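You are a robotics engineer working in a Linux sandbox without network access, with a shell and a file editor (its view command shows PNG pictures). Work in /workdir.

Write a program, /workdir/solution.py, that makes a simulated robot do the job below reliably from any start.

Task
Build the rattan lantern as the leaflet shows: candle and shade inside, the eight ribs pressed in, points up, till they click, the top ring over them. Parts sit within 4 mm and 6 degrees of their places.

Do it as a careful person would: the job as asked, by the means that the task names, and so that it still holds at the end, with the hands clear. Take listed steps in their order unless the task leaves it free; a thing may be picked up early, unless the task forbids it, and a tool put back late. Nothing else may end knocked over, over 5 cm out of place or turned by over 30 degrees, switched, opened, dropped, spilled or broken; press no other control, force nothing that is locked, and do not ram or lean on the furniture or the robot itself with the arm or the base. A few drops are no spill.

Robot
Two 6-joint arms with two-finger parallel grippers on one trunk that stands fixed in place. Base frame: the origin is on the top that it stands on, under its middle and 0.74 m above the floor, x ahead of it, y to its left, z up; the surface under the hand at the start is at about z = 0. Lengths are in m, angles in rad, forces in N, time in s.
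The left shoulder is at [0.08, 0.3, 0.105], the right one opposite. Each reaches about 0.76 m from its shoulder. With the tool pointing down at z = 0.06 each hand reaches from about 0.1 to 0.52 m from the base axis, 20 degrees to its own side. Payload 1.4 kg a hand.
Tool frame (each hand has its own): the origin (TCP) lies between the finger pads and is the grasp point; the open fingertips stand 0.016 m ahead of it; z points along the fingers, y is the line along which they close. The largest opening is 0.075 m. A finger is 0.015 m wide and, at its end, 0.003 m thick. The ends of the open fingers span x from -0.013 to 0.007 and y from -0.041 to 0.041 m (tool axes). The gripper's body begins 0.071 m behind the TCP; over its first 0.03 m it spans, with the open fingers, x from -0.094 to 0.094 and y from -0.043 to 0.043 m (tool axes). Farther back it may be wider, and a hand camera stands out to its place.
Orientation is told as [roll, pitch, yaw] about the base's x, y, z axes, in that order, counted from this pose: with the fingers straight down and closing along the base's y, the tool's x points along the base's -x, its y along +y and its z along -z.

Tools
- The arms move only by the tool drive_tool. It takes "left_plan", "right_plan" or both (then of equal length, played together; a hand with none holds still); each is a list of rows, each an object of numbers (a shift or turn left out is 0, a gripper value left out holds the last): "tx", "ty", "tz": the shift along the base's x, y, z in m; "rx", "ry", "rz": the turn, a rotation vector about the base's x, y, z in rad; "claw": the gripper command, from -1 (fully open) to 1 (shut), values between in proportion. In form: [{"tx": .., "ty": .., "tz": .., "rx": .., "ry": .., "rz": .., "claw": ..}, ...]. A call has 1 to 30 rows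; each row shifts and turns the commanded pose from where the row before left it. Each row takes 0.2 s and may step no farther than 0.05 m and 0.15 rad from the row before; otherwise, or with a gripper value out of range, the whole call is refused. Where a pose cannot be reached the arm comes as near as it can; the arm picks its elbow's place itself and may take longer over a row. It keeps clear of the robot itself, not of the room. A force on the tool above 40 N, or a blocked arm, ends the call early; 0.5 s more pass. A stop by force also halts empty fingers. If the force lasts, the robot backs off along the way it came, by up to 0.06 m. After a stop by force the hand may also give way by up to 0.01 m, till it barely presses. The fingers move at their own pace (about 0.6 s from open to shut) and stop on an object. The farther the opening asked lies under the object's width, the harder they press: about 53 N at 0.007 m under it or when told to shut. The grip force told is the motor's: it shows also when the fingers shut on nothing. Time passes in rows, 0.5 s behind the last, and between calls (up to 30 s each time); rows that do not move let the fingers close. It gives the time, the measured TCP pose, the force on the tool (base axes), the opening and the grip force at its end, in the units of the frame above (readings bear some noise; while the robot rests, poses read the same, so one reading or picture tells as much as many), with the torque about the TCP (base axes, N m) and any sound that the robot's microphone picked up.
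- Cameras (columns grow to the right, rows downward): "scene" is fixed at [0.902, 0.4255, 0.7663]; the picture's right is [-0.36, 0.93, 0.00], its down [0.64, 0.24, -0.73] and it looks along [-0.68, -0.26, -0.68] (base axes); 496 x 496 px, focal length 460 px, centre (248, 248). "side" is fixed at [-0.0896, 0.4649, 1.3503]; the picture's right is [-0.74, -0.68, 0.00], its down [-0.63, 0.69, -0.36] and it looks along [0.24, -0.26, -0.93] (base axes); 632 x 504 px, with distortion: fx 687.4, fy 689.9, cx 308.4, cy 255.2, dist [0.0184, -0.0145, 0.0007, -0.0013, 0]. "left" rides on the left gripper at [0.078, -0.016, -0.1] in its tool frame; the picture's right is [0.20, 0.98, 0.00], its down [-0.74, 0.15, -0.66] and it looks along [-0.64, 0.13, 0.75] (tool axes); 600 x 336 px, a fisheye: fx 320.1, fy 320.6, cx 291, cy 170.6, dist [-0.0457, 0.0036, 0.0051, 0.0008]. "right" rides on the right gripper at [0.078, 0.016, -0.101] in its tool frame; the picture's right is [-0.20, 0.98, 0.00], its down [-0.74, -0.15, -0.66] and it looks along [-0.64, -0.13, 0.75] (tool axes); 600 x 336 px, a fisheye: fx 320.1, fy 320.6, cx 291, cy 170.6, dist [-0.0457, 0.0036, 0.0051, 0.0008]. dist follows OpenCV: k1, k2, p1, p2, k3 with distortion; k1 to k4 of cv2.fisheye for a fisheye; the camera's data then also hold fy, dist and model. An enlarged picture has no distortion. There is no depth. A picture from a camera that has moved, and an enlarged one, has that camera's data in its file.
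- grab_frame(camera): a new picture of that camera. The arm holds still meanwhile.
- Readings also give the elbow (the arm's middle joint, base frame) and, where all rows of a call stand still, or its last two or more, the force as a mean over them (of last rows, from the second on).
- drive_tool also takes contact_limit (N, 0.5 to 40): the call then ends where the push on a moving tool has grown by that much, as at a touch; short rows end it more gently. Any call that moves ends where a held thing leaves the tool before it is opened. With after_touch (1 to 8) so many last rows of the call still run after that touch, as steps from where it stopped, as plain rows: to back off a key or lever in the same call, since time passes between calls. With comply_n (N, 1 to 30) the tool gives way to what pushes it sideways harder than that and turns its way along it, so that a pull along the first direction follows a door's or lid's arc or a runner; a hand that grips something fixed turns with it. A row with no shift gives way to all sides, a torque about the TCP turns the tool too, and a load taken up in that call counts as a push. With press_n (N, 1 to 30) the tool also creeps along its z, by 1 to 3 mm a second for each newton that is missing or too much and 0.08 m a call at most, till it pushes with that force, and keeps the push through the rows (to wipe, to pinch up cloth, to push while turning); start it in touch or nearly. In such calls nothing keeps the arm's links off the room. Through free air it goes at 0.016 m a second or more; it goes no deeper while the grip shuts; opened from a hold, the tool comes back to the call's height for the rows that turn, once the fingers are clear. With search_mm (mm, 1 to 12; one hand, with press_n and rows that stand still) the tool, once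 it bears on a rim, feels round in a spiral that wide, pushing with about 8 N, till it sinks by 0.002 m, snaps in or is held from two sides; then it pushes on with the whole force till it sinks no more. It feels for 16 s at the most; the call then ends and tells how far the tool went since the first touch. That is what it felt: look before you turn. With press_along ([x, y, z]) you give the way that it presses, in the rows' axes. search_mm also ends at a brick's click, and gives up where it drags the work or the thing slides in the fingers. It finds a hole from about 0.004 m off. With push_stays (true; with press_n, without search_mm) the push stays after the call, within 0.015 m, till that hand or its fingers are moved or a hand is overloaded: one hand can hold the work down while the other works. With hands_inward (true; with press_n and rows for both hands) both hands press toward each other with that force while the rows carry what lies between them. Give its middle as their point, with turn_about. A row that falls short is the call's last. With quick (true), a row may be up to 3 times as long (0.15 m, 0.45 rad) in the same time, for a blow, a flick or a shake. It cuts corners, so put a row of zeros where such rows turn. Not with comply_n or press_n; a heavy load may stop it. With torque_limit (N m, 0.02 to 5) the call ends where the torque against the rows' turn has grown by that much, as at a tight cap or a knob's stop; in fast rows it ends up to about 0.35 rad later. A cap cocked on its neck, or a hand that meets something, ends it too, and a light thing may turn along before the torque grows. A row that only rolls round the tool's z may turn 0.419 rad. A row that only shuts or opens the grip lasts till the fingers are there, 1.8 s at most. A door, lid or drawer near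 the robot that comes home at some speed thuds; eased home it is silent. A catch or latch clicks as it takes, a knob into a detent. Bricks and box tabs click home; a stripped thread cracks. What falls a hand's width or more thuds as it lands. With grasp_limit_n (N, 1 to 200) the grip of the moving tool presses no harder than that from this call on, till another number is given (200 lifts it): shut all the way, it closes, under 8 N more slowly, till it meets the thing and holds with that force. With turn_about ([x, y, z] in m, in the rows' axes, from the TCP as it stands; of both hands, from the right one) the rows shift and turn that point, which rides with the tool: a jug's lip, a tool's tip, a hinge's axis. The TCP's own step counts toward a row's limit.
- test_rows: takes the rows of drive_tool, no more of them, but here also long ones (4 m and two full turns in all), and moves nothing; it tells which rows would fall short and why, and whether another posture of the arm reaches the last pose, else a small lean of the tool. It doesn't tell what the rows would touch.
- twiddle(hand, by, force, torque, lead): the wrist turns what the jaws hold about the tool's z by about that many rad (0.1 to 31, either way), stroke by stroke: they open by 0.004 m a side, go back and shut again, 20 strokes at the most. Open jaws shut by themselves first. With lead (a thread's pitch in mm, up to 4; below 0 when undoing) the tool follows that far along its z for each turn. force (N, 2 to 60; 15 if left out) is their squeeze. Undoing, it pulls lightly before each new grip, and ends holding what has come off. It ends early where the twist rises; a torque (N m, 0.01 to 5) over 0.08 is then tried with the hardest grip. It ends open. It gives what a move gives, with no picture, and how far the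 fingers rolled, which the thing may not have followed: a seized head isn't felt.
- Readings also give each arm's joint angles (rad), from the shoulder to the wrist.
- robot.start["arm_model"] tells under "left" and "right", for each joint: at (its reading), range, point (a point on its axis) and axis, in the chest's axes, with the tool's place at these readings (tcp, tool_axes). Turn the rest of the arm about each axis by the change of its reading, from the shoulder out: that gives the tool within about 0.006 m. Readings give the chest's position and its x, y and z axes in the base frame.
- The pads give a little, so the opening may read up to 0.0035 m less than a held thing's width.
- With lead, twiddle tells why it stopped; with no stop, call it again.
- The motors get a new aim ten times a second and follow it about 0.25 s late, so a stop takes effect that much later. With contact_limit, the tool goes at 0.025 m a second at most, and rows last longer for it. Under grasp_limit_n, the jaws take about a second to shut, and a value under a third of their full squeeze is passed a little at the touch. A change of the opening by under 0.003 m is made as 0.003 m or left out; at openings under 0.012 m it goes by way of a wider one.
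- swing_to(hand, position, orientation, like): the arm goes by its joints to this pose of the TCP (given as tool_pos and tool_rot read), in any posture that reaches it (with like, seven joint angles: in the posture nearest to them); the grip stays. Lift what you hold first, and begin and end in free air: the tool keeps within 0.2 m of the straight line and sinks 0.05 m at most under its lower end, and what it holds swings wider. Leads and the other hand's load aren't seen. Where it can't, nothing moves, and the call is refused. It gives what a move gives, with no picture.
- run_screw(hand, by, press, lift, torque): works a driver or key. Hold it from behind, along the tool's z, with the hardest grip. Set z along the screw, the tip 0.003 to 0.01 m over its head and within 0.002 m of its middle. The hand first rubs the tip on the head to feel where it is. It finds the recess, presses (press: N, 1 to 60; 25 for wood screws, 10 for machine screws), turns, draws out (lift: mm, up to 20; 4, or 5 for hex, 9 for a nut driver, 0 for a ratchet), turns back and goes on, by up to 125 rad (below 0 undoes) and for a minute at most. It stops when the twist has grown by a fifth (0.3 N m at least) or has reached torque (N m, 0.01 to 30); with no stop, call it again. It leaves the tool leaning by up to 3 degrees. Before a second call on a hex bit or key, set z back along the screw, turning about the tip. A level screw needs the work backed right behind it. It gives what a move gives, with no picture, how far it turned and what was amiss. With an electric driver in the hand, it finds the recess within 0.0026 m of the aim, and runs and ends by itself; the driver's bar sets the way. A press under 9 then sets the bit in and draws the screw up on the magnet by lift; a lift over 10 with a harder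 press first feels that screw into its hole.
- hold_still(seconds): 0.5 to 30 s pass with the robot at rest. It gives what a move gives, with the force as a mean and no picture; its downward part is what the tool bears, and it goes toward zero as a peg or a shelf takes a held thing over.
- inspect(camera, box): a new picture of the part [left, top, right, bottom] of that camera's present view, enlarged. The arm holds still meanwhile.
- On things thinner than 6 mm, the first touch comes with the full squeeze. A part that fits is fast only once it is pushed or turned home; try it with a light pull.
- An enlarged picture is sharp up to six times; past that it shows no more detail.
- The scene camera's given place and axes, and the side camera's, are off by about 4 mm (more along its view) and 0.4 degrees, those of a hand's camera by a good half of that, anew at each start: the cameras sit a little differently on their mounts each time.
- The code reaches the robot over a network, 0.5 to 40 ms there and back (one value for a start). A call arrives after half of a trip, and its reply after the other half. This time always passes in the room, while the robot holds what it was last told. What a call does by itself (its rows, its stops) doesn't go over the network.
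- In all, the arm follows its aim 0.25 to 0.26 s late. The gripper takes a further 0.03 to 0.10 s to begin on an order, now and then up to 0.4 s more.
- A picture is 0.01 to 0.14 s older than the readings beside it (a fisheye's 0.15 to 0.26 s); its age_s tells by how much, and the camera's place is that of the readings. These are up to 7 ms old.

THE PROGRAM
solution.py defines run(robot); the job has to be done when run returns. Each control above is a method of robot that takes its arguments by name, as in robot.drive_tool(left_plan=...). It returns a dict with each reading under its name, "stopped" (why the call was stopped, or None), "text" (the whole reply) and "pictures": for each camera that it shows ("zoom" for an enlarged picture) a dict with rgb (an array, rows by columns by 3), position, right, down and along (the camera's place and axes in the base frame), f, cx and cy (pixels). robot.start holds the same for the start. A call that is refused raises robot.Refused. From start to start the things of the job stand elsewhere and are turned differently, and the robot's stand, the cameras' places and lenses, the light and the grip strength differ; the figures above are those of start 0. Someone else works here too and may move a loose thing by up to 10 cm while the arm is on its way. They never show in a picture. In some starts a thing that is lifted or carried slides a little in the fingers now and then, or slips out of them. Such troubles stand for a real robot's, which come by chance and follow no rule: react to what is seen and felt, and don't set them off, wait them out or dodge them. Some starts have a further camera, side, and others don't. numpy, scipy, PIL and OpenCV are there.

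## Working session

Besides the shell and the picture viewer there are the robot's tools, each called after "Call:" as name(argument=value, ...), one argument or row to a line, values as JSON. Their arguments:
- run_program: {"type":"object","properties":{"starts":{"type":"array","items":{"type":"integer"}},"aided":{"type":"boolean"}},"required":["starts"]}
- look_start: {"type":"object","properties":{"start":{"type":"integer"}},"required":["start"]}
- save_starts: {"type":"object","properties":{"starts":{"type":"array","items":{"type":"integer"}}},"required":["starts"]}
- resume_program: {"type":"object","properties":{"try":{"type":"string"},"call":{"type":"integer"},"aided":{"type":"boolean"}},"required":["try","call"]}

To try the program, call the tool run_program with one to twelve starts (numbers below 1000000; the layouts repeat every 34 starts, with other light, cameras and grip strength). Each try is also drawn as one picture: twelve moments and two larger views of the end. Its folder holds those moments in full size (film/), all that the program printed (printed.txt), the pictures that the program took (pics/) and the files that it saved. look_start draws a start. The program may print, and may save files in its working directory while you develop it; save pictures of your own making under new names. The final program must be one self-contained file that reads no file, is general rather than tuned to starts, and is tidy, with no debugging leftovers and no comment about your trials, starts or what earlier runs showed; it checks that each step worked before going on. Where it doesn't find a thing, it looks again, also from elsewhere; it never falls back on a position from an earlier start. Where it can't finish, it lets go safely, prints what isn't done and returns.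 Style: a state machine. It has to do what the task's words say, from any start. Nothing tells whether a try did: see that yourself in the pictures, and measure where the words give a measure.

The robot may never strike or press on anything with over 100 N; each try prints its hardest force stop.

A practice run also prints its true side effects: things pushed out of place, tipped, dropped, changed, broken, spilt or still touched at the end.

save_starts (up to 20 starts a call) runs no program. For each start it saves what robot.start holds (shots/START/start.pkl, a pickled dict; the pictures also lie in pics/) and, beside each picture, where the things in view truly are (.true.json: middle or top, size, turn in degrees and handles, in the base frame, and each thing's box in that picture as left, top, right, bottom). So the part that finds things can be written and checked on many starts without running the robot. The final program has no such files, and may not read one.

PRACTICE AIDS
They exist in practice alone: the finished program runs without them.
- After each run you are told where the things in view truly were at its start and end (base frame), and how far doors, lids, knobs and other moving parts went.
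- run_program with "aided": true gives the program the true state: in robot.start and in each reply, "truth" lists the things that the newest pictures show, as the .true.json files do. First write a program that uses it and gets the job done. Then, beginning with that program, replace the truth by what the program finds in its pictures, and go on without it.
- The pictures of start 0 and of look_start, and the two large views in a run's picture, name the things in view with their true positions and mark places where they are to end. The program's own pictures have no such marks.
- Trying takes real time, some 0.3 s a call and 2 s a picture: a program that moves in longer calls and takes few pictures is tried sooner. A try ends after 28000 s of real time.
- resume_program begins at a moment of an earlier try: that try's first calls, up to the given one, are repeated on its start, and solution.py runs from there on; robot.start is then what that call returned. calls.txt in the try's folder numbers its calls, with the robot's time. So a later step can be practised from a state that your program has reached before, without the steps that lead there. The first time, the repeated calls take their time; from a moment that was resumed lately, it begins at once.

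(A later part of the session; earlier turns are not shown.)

View /workdir/runs/062_start10221/film.png

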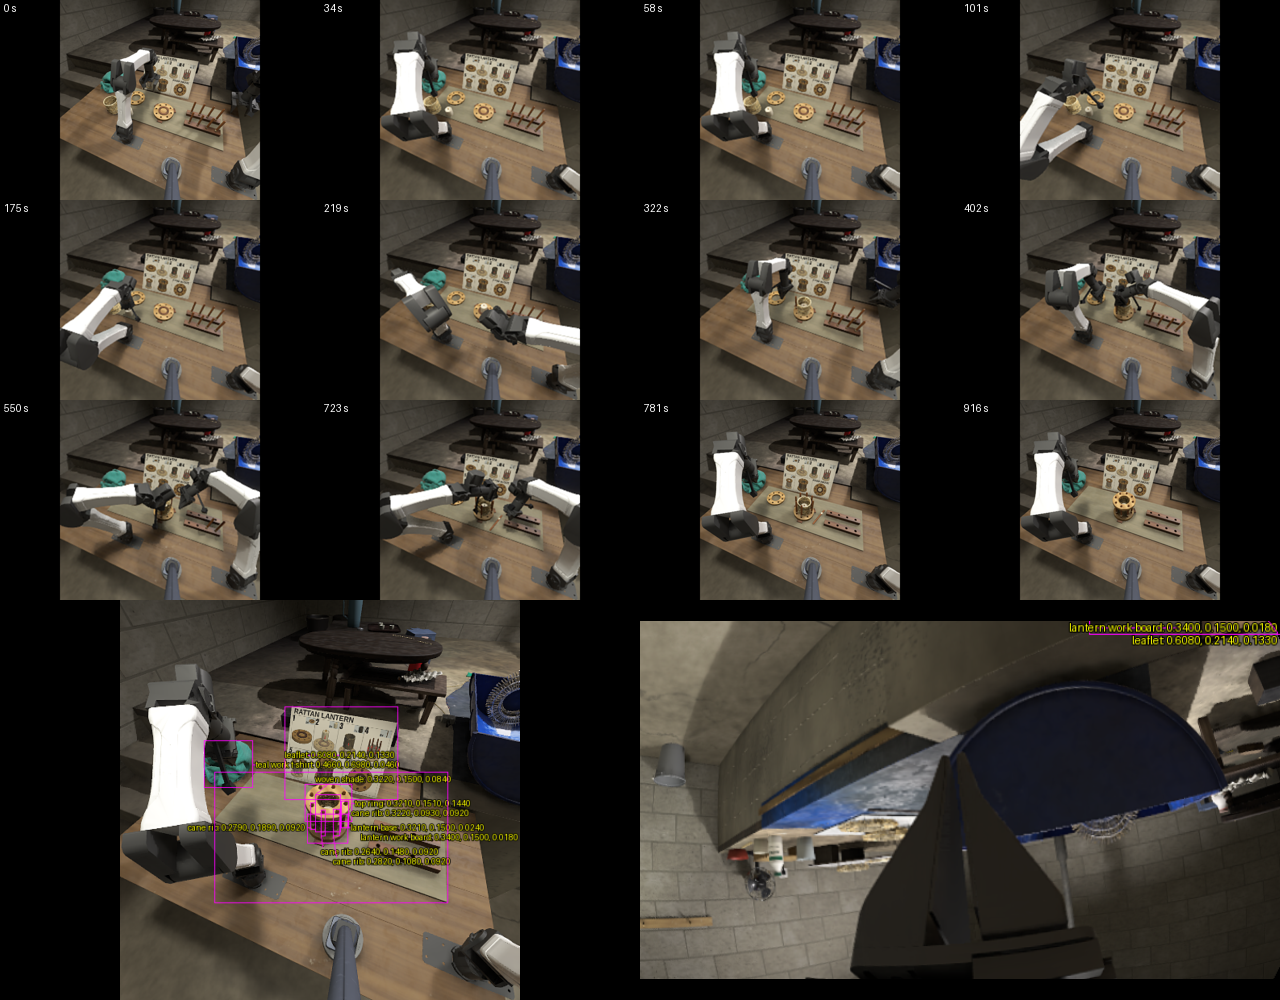

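View /workdir/runs/062_start8509/film.png

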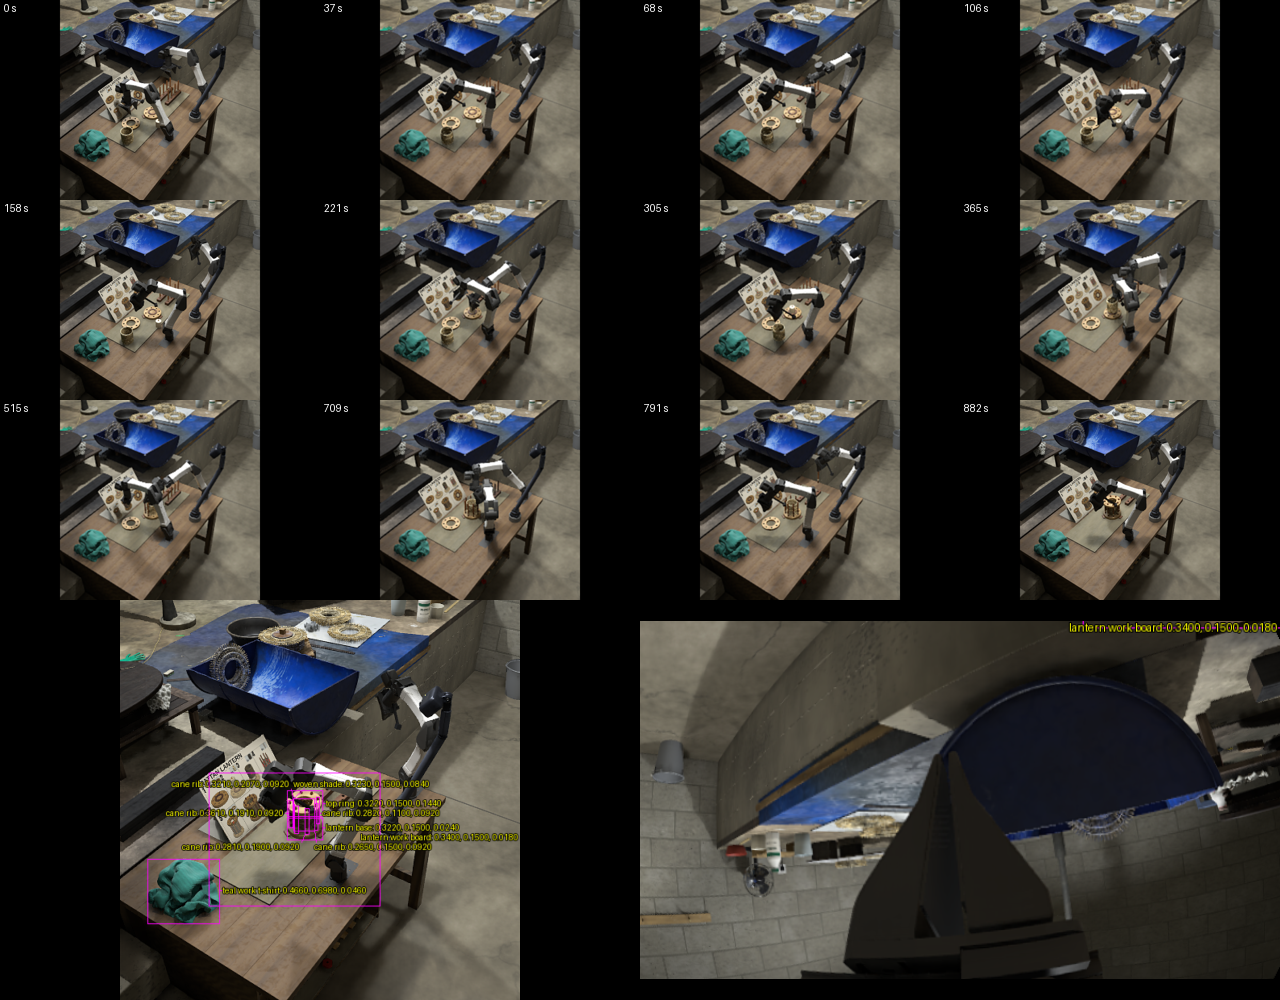

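```bash
cd /workdir; cat src/g_job.py; for s in 10221 8509; do echo == $s; cat runs/062_start$s/printed.txt; grep -n -i "left the tool\|thud" runs/062_start$s/calls.txt | cut -c1-300; done; head -5 runs/062_start10221/calls.txt | cut -c1-250
```

```text
# ---------------------------------------------------------------- the job

PRESS_FORCES = (5, 10, 13, 16, 19, 23, 27)
MOST_SETBACKS = 11


class Job:
    """The state machine. Each state is a method that returns the next, or None at the end.

    begin, calibrate, survey, and then for each part: choose, approach, grasp, carry, align, insert,
    press (a rib), release, check; at last finish. A part that can't be seated as it lies goes from
    carry to lay_aside; a missing click leads from choose to reopen. A state that fails leads to
    recover, or to give_up if too many have failed since the last part went in.
    """

    def __init__(self, robot):
        self.rig = Rig(robot)
        self.sight = Sight(self.rig)
        self.plan = self.held = self.focus = None
        self.setbacks = self.clicks = 0
        self.unheard, self.reopened = [], []
        self.mishaps = Trouble, robot.Refused, ValueError

    @property
    def world(self):
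        return self.sight.world

    def run(self, state):
        while state is not None:
            try:
                state = state()
            except self.mishaps as mishap:
                state = self.setback(f"{state.__name__}: {mishap}", self.recover)

    def setback(self, text, remedy):
        """Count a step that failed or went aside; give the remedy while there is still patience."""
        print(text)
        self.setbacks += 1
        return remedy if self.setbacks <= MOST_SETBACKS else self.give_up

    # What is in the hand

    def in_hand(self):
        """The held part as it should now be."""
        part = self.plan.part
        part.pose = self.plan.arm.hand @ self.held
        return part

    def hold(self, held):
        self.held = held
        self.plan.arm.load = NO_LOAD if held is None else self.plan.part.kind.balls(held)

    def grip_is_right(self):
        width = METHODS[self.plan.part.kind].width
        return max(width - 0.005, 0.001) < self.plan.arm.width < width + 0.006

    def check_grip(self):
        if not self.grip_is_right():
            raise Trouble(f"the {self.plan.part.kind.name} is not in the fingers")

    def is_holding(self):
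        return self.held is not None and self.grip_is_right()

    def has_clicked(self):
        return bool(self.plan.seat) and self.plan.part.kind is RIB and self.rig.clicks > self.clicks

    def doubtful_rib(self):
        """While a click is missing, the rib next to the focus that may lack it and wasn't pressed again
        yet: one that went in unheard, or any if one was heard to pop out."""
        ribs = those(RIB, self.world.built)
        untried = [rib for rib in ribs if rib not in self.reopened and self.rig.clicks < len(ribs)
                   and (self.rig.pops or rib in self.unheard)]
        return min(untried, key=lambda rib: norm(rib.pose.p - self.focus), default=None)

    def build_in(self, part, seat):
        world = self.world
        world.loose = [other for other in world.loose if other is not part]
        world.built.append(seat if part.kind is RIB else part)
        world.open_seats.remove(seat)
        self.setbacks, self.clicks, self.focus = 0, self.rig.clicks, seat.pose.p * [1, 1, 0]

    def loosen(self, shift, tilt):
        """Allow that the held part may have shifted and swung about the fingers by so much."""
        part = self.in_hand()
        play = spread_of(shift, shift, tilt, tilt * (part.kind is RING))
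        part.doubt = part.doubt + carried_to(play, self.plan.arm.hand.p, part.pose.p)

    def hand_for(self, shift):
        return self.plan.goal.shifted(shift) @ self.held.inverse

    def working_space(self):
        """The arm at the first stop and at the goal."""
        plan = self.plan
        hand = plan.goal @ plan.grip
        shifts = plan.stops[0], 0.05 * UP, 0
        return [plan.arm.solid(hand.shifted(shift), plan.arm.load) for shift in shifts]

    def travel(self, goal, opening=None):
        """Take the working arm to the goal; the other makes way if need be.

        An arm that finds no way is raised, so that the next try starts in the open.
        """
        arm, other = self.plan.arm, self.plan.arm.other
        space = [arm.solid(hand, arm.load) for hand in (arm.hand, goal)]
        crowded = other.clearance(other.hand, space[1:]) < 0.04
        if crowded or not arm.travel(goal, self.sight.obstacles(), opening):
            self.sight.park(other, space)
            if not arm.travel(goal, self.sight.obstacles(), opening):
                arm.rise()
                raise Trouble(f"the {arm.side} arm has no free way")

    def home_in(self, stand_off, first=False):
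        """Look at the part to be taken, and keep at this stand-off from it till the looks agree."""
        plan, part = self.plan, self.plan.part
        for look in range(3):
            if self.sight.refind(plan.arm, part, first and not look) < 0.006:
                return
            plan.arm.move(part.pose @ plan.grip @ stand_off)
        raise Trouble(f"the {part.kind.name}'s place is unsure")

    def slip_off_edge(self, hand):
        """For a rib that lies beside the board, with a finger standing on its edge: go further out,
        and close till that finger has rolled the rib off and dropped. Give the hand's new goal."""
        arm, across = self.plan.arm, unit(hand.R[:, 1] * [1, 1, 0])
        hand = hand.shifted(0.008 * across * np.sign(across @ (hand.p - self.world.base.p)))
        arm.move(hand.shifted(0.016 * UP), step=0.005, touching=True)
        arm.settle(hand)
        arm.grip(METHODS[RIB].width + 0.005)
        arm.settle(hand)
        return hand

    def miss(self, stop, sure):
        """Measure the held part: how far it is from a stop sideways, and how far it is turned."""
        plan, part = self.plan, self.in_hand()
        fit = self.sight.measure(part, plan.seat, plan.arm.other, self.working_space(), sure)
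        self.check_grip()
        if fit is None:
            raise Trouble(f"the {part.kind.name} in the hand is not made out")
        part.doubt = fit.doubt
        self.hold(plan.arm.hand.inverse @ fit.pose)
        gap = fit.pose.gap(plan.goal.shifted(stop))
        return norm(gap[:2]), norm(gap[3:])

    def come_down_to(self, stop):
        """Reach a stop from above, so that the joints' play lies as it will further down."""
        self.plan.arm.move(self.hand_for(stop + 0.005 * UP), self.hand_for(stop), step=0.008)
        self.loosen(0.0005, 0.003)

    def descend(self, beside):
        """Lower the held part stage by stage, mending the aim anew where it pushes a rib out of its
        click; tell whether it got down."""
        plan = self.plan
        for height in METHODS[plan.part.kind].stages:
            for _ in range(3):
                plan.arm.move(self.hand_for(beside + height * UP), step=0.004, touching=height < 0.006)
                if (self.in_hand().pose.p - plan.goal.p)[2] > max(height, 0) + 0.004:
                    return False
                if self.rig.clicks >= self.clicks:
                    break
        return True

    def let_go(self, doubt):
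        """Leave the part, which should be at its goal, and draw the fingers off upward."""
        arm, part = self.plan.arm, self.plan.part
        part.pose, part.doubt = self.plan.goal, doubt
        self.world.loose.append(part)
        self.hold(None)
        arm.grip(min(METHODS[part.kind].width + 0.016, OPEN_WIDTH))
        raised = arm.hand.shifted(np.outer([0.06, 0.05, 0.04, 0.03], UP))
        arm.move(raised[np.argmax(arm.linkage.inverse(raised)[1] > [0.05, 0.05, 0.05, -9])], step=0.015)

    def put_down(self):
        self.plan.arm.settle(self.hand_for(0))
        self.let_go(spread_of(0.005, 0.001, 0.05, self.plan.part.kind.spin / 3))

    def back_out(self, seats):
        """Raise the held part to its first stop; plan anew for the first of these seats that will do."""
        plan, arm = self.plan, self.plan.arm
        height = (self.in_hand().pose.p - plan.goal.p)[2]
        if height < plan.stops[0][2]:
            arm.move(arm.hand.shifted((plan.stops[0][2] - height) * UP), step=0.01)
        self.loosen(0.003, 0.05)
        plans = (replan(self.world, arm, plan.part, self.held.inverse, seat) for seat in seats)
        self.plan = next(filter(None, plans), plan)

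    # States

    def begin(self):
        """Lift the hands out of whatever stands round them, and find the base."""
        for arm in self.rig.arms.values():
            arm.rise()
        if self.world is None:
            self.sight.find_base()
        return self.calibrate

    def calibrate(self):
        self.sight.calibrate()
        return self.survey

    def survey(self):
        self.sight.survey(self.focus, self.world.open_seats[0].kind)
        return self.choose

    def choose(self):
        """Pick the next seat in the leaflet's order, a part for it and a way to get it there."""
        world = self.world
        if not world.open_seats:
            return self.finish
        if self.doubtful_rib():
            return self.reopen
        kind = world.open_seats[0].kind
        parts = those(kind, world.loose)
        if not parts:
            return self.survey
        in_the_way = Drum(world.base, BASE_RADIUS + 0.04, -1, 1)
        parts = [part for part in parts if in_the_way.distance(part.middle) < 0] or parts
        if kind is RIB and not those(RIB, world.built) and not self.setbacks:
            rank_seats(world, self.rig)
        seats = those(kind, world.open_seats)
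        seat = max(seats, key=lambda seat: any(enters(part, seat) for part in parts))
        parts = [part for part in parts if enters(part, seat)] or parts
        planner = Planner(world, self.rig, parts, seat, self.setbacks / 2)
        self.plan = planner.direct(parts)
        if self.plan is None or self.setbacks > 2:
            if seat in self.reopened and enters(parts[0], seat):
                print("The rib is left as it stands; it may be fast, and a pull would lift the lantern.")
                self.build_in(parts[0], seat)
                return self.choose
            self.plan = cheapest(filter(None, [self.plan, planner.indirect()]))
        if self.plan is None:
            self.focus = parts[0].middle * [1, 1, 0]
            world.loose.remove(parts[0])
            raise Trouble(f"no arm can take the {kind.name} as it seems to lie")
        self.focus, self.clicks = self.plan.part.middle * [1, 1, 0], self.rig.clicks
        return self.approach

    def approach(self):
        """Look whether the part is still there, and go before it."""
        plan, arm, part = self.plan, self.plan.arm, self.plan.part
        hand = part.pose @ plan.grip
        self.world.tried.append(hand)
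        space = [arm.solid(one) for one in (hand, lifted(part.pose, hand, plan.lift))]
        if arm.other.clearance(arm.other.hand, space) < 0.04:
            self.sight.park(arm.other, space)
        seen = self.sight.face(arm, part, (hand @ APPROACH @ arm.chain.mount).p)
        if seen:
            self.sight.refind(arm, part, first=True)
        self.travel(part.pose @ plan.grip @ APPROACH, METHODS[part.kind].opening)
        self.sight.glance(part)
        self.home_in(APPROACH, first=not seen)
        return self.grasp

    def grasp(self):
        """Go round the part, seeing on the way that it is still there; take it and lift it.

        A rib that stands in its hole is pressed instead, but drawn at every third try unless it may be fast.
        """
        plan, arm, part = self.plan, self.plan.arm, self.plan.part
        arm.move(part.pose @ plan.grip @ APPROACH, part.pose @ plan.grip @ NEAR)
        self.home_in(NEAR)
        hand, flat = part.pose @ plan.grip, part.kind is RIB and part.pose.tilt > 1
        if flat:
            arm.settle(hand)
        else:
            arm.move(hand, step=0.01, touching=True)
        if self.sight.refind(arm, part) > 0.008:
            raise Trouble(f"the {part.kind.name} has shifted")
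        if flat and arm.hand.p[2] - hand.p[2] > 0.005:
            hand = self.slip_off_edge(hand)
        self.world.loose.remove(part)
        if part.kind is RIB and any(rib.solid(0.014).distance(hand.p) < 0
                                    for rib in those(RIB, self.world.built)):
            raise Trouble("the fingers would close on a rib that is built in")
        taken = arm.hand.inverse @ part.pose
        arm.grip(0)
        self.check_grip()
        self.hold(taken.shifted((plan.grip.inverse.p - taken.p) * LEFT))
        stays = self.setbacks % 3 or plan.seat in self.reopened
        if part.kind is RIB and plan.seat and enters(part, plan.seat) and stays:
            pose = self.in_hand().pose
            plan.goal = Pose(pose.p + (plan.goal.p - pose.p) * UP, pose.R)
            return self.press
        part.doubt = spread_of()
        self.loosen(0.003, 0.05)
        arm.move(lifted(part.pose, hand, 0.03), lifted(part.pose, hand, plan.lift), step=0.015)
        return self.carry

    def carry(self):
        """Bring the part to its first stop, and the other arm's camera to where it can watch."""
        self.check_grip()
        self.travel(self.hand_for(self.plan.stops[0]))
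        self.check_grip()
        if self.plan.seat is None:
            return self.lay_aside
        self.sight.post(self.plan.arm.other, self.plan.seat, self.working_space())
        return self.align

    def align(self):
        """Go by the stops to just over the seat, mending the aim by what the cameras see."""
        plan, slack = self.plan, METHODS[self.plan.part.kind].slack
        for k, stop in enumerate(plan.stops):
            last = k == len(plan.stops) - 1
            for attempt in range(4):
                if k or attempt:
                    self.come_down_to(stop)
                off, turned = self.miss(stop, slack / 2 if last else 0.0015)
                if off < (slack if last else 0.012) and turned < (0.025 if last else 0.12):
                    break
        return self.insert

    def insert(self):
        """Lower the part into its guide; if it stands on the edge, lift it and line it up anew.

        A rib that has swung in the fingers till the hand would bear on the lantern is left unpressed,
        to be gripped anew.
        """
        plan, kind = self.plan, self.plan.part.kind
        method = METHODS[kind]
        for attempt in range(8):
            if self.descend((attempt > 1) * 0.8 * method.slack * heading(2.4 * attempt)):
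                clear = plan.arm.clearance(self.hand_for(0), self.world.obstacles()) > 0
                return self.press if kind is RIB and clear else self.release
            self.come_down_to(plan.stops[-1])
            self.loosen(0.001, 0.03)
            for _ in range(3):
                if self.miss(plan.stops[-1], method.slack / 2)[0] < method.slack:
                    break
                self.come_down_to(plan.stops[-1])
        raise Trouble(f"the {kind.name} does not go in")

    def press(self):
        """Push the rib home, no harder than it needs to click; let go however that went."""
        with suppress(Trouble):
            self.plan.arm.press(self.hand_for(0), PRESS_FORCES, self.has_clicked)
        return self.release

    def release(self):
        self.let_go(spread_of(0.002, 0.002, 0.02, 0.02 * (self.plan.part.kind is RING)))
        if not self.has_clicked():
            self.sight.park(self.plan.arm)
        return self.check

    def check(self):
        """A part is built in once it has clicked (a rib), or is seen to sit in its place, the hand gone."""
        plan, part = self.plan, self.plan.part
        if not self.has_clicked():
            fit = self.sight.measure(part, plan.seat, plan.arm.other, [], 0.0012)
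            if fit is None:
                raise Trouble(f"the {part.kind.name} is not seen in its place")
            part.pose, part.doubt = fit.pose, fit.doubt
            off = part.middle - plan.seat.middle
            if norm(off) > 0.0035 or off[2] > METHODS[part.kind].proud or part.pose.tilt > rad(4):
                text = f"check: the {part.kind.name} is {norm(off) * 1000:.0f} mm off"
                return self.setback(text, self.choose)
            self.unheard.append(plan.seat)
        self.build_in(part, plan.seat)
        return self.choose

    def reopen(self):
        """Take a rib that may be out of its click for loose, so that it is pressed again."""
        seat, world = self.doubtful_rib(), self.world
        self.reopened.append(seat)
        self.setbacks = 0
        world.built.remove(seat)
        world.open_seats.insert(0, seat)
        world.loose.append(Part(RIB, seat.pose, spread_of(0.001, 0.001, 0.02)))
        return self.setback("A rib's click is missing.", self.choose)

    def lay_aside(self):
        self.put_down()
        return self.setback(f"The {self.plan.part.kind.name} is laid down, to be taken anew.", self.choose)

    def recover(self):
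        """With a part in hand try again or lay it aside; without, clear the view and look round."""
        if self.plan is not None and self.has_clicked():
            return self.check if self.held is None else self.release
        if self.is_holding():
            self.back_out([self.plan.seat, None] if self.setbacks % 3 else [None])
            return self.carry
        if self.plan is not None:
            self.focus = self.plan.arm.hand.p * [1, 1, 0]
            self.hold(None)
            self.plan.arm.grip(max(self.plan.arm.width, METHODS[self.plan.part.kind].opening))
        for arm in self.rig.arms.values():
            arm.rise()
        if not self.sight.calibrated:
            return self.begin
        for arm in self.rig.arms.values():
            self.sight.park(arm)
        return self.survey

    def finish(self):
        for arm in self.rig.arms.values():
            self.sight.park(arm)
        lacking = len(HOLES) - self.rig.clicks
        print(f"All parts are put in, but {lacking} of the ribs may be out of their click." if lacking > 0
              else "The lantern is built, and all its ribs were heard to click.")

    def give_up(self):
        """Put down what is held, take the hands away and tell what is left to do."""
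        if self.is_holding() and not self.has_clicked():
            with suppress(*self.mishaps):
                self.back_out([None])
                self.travel(self.hand_for(self.plan.stops[0]))
                self.put_down()
        if self.held is not None:
            with suppress(*self.mishaps):
                self.plan.arm.touch_down()
                self.let_go(spread_of())
        for arm in self.rig.arms.values():
            with suppress(*self.mishaps):
                arm.rise()
                self.sight.park(arm)
        left = [seat.kind.name for seat in self.world.open_seats] if self.world else ["all of it"]
        print("Not done:", ", ".join(left) or "drawing the hands back")


def run(robot):
    job = Job(robot)
    job.run(job.begin)
== 10221
carry: the left arm stopped in row 9 (left hand): the held thing left the tool; the commanded pose is now the measured one
The rib is laid down, to be taken anew.
approach: the rib is not where it was seen
The lantern is built, and all its ribs were heard to click.
== 8509
approach: the shade is not where it was seen
grasp: the left arm stopped in row 8 (left hand): the held thing left the tool; the commanded pose is now the measured one
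The lantern is built, and all its ribs were heard to click.
1 0.1 s test_rows
2 1.8 s drive_tool
3 1.8 s test_rows
4 3.6 s drive_tool
5 3.6 s test_rows
```

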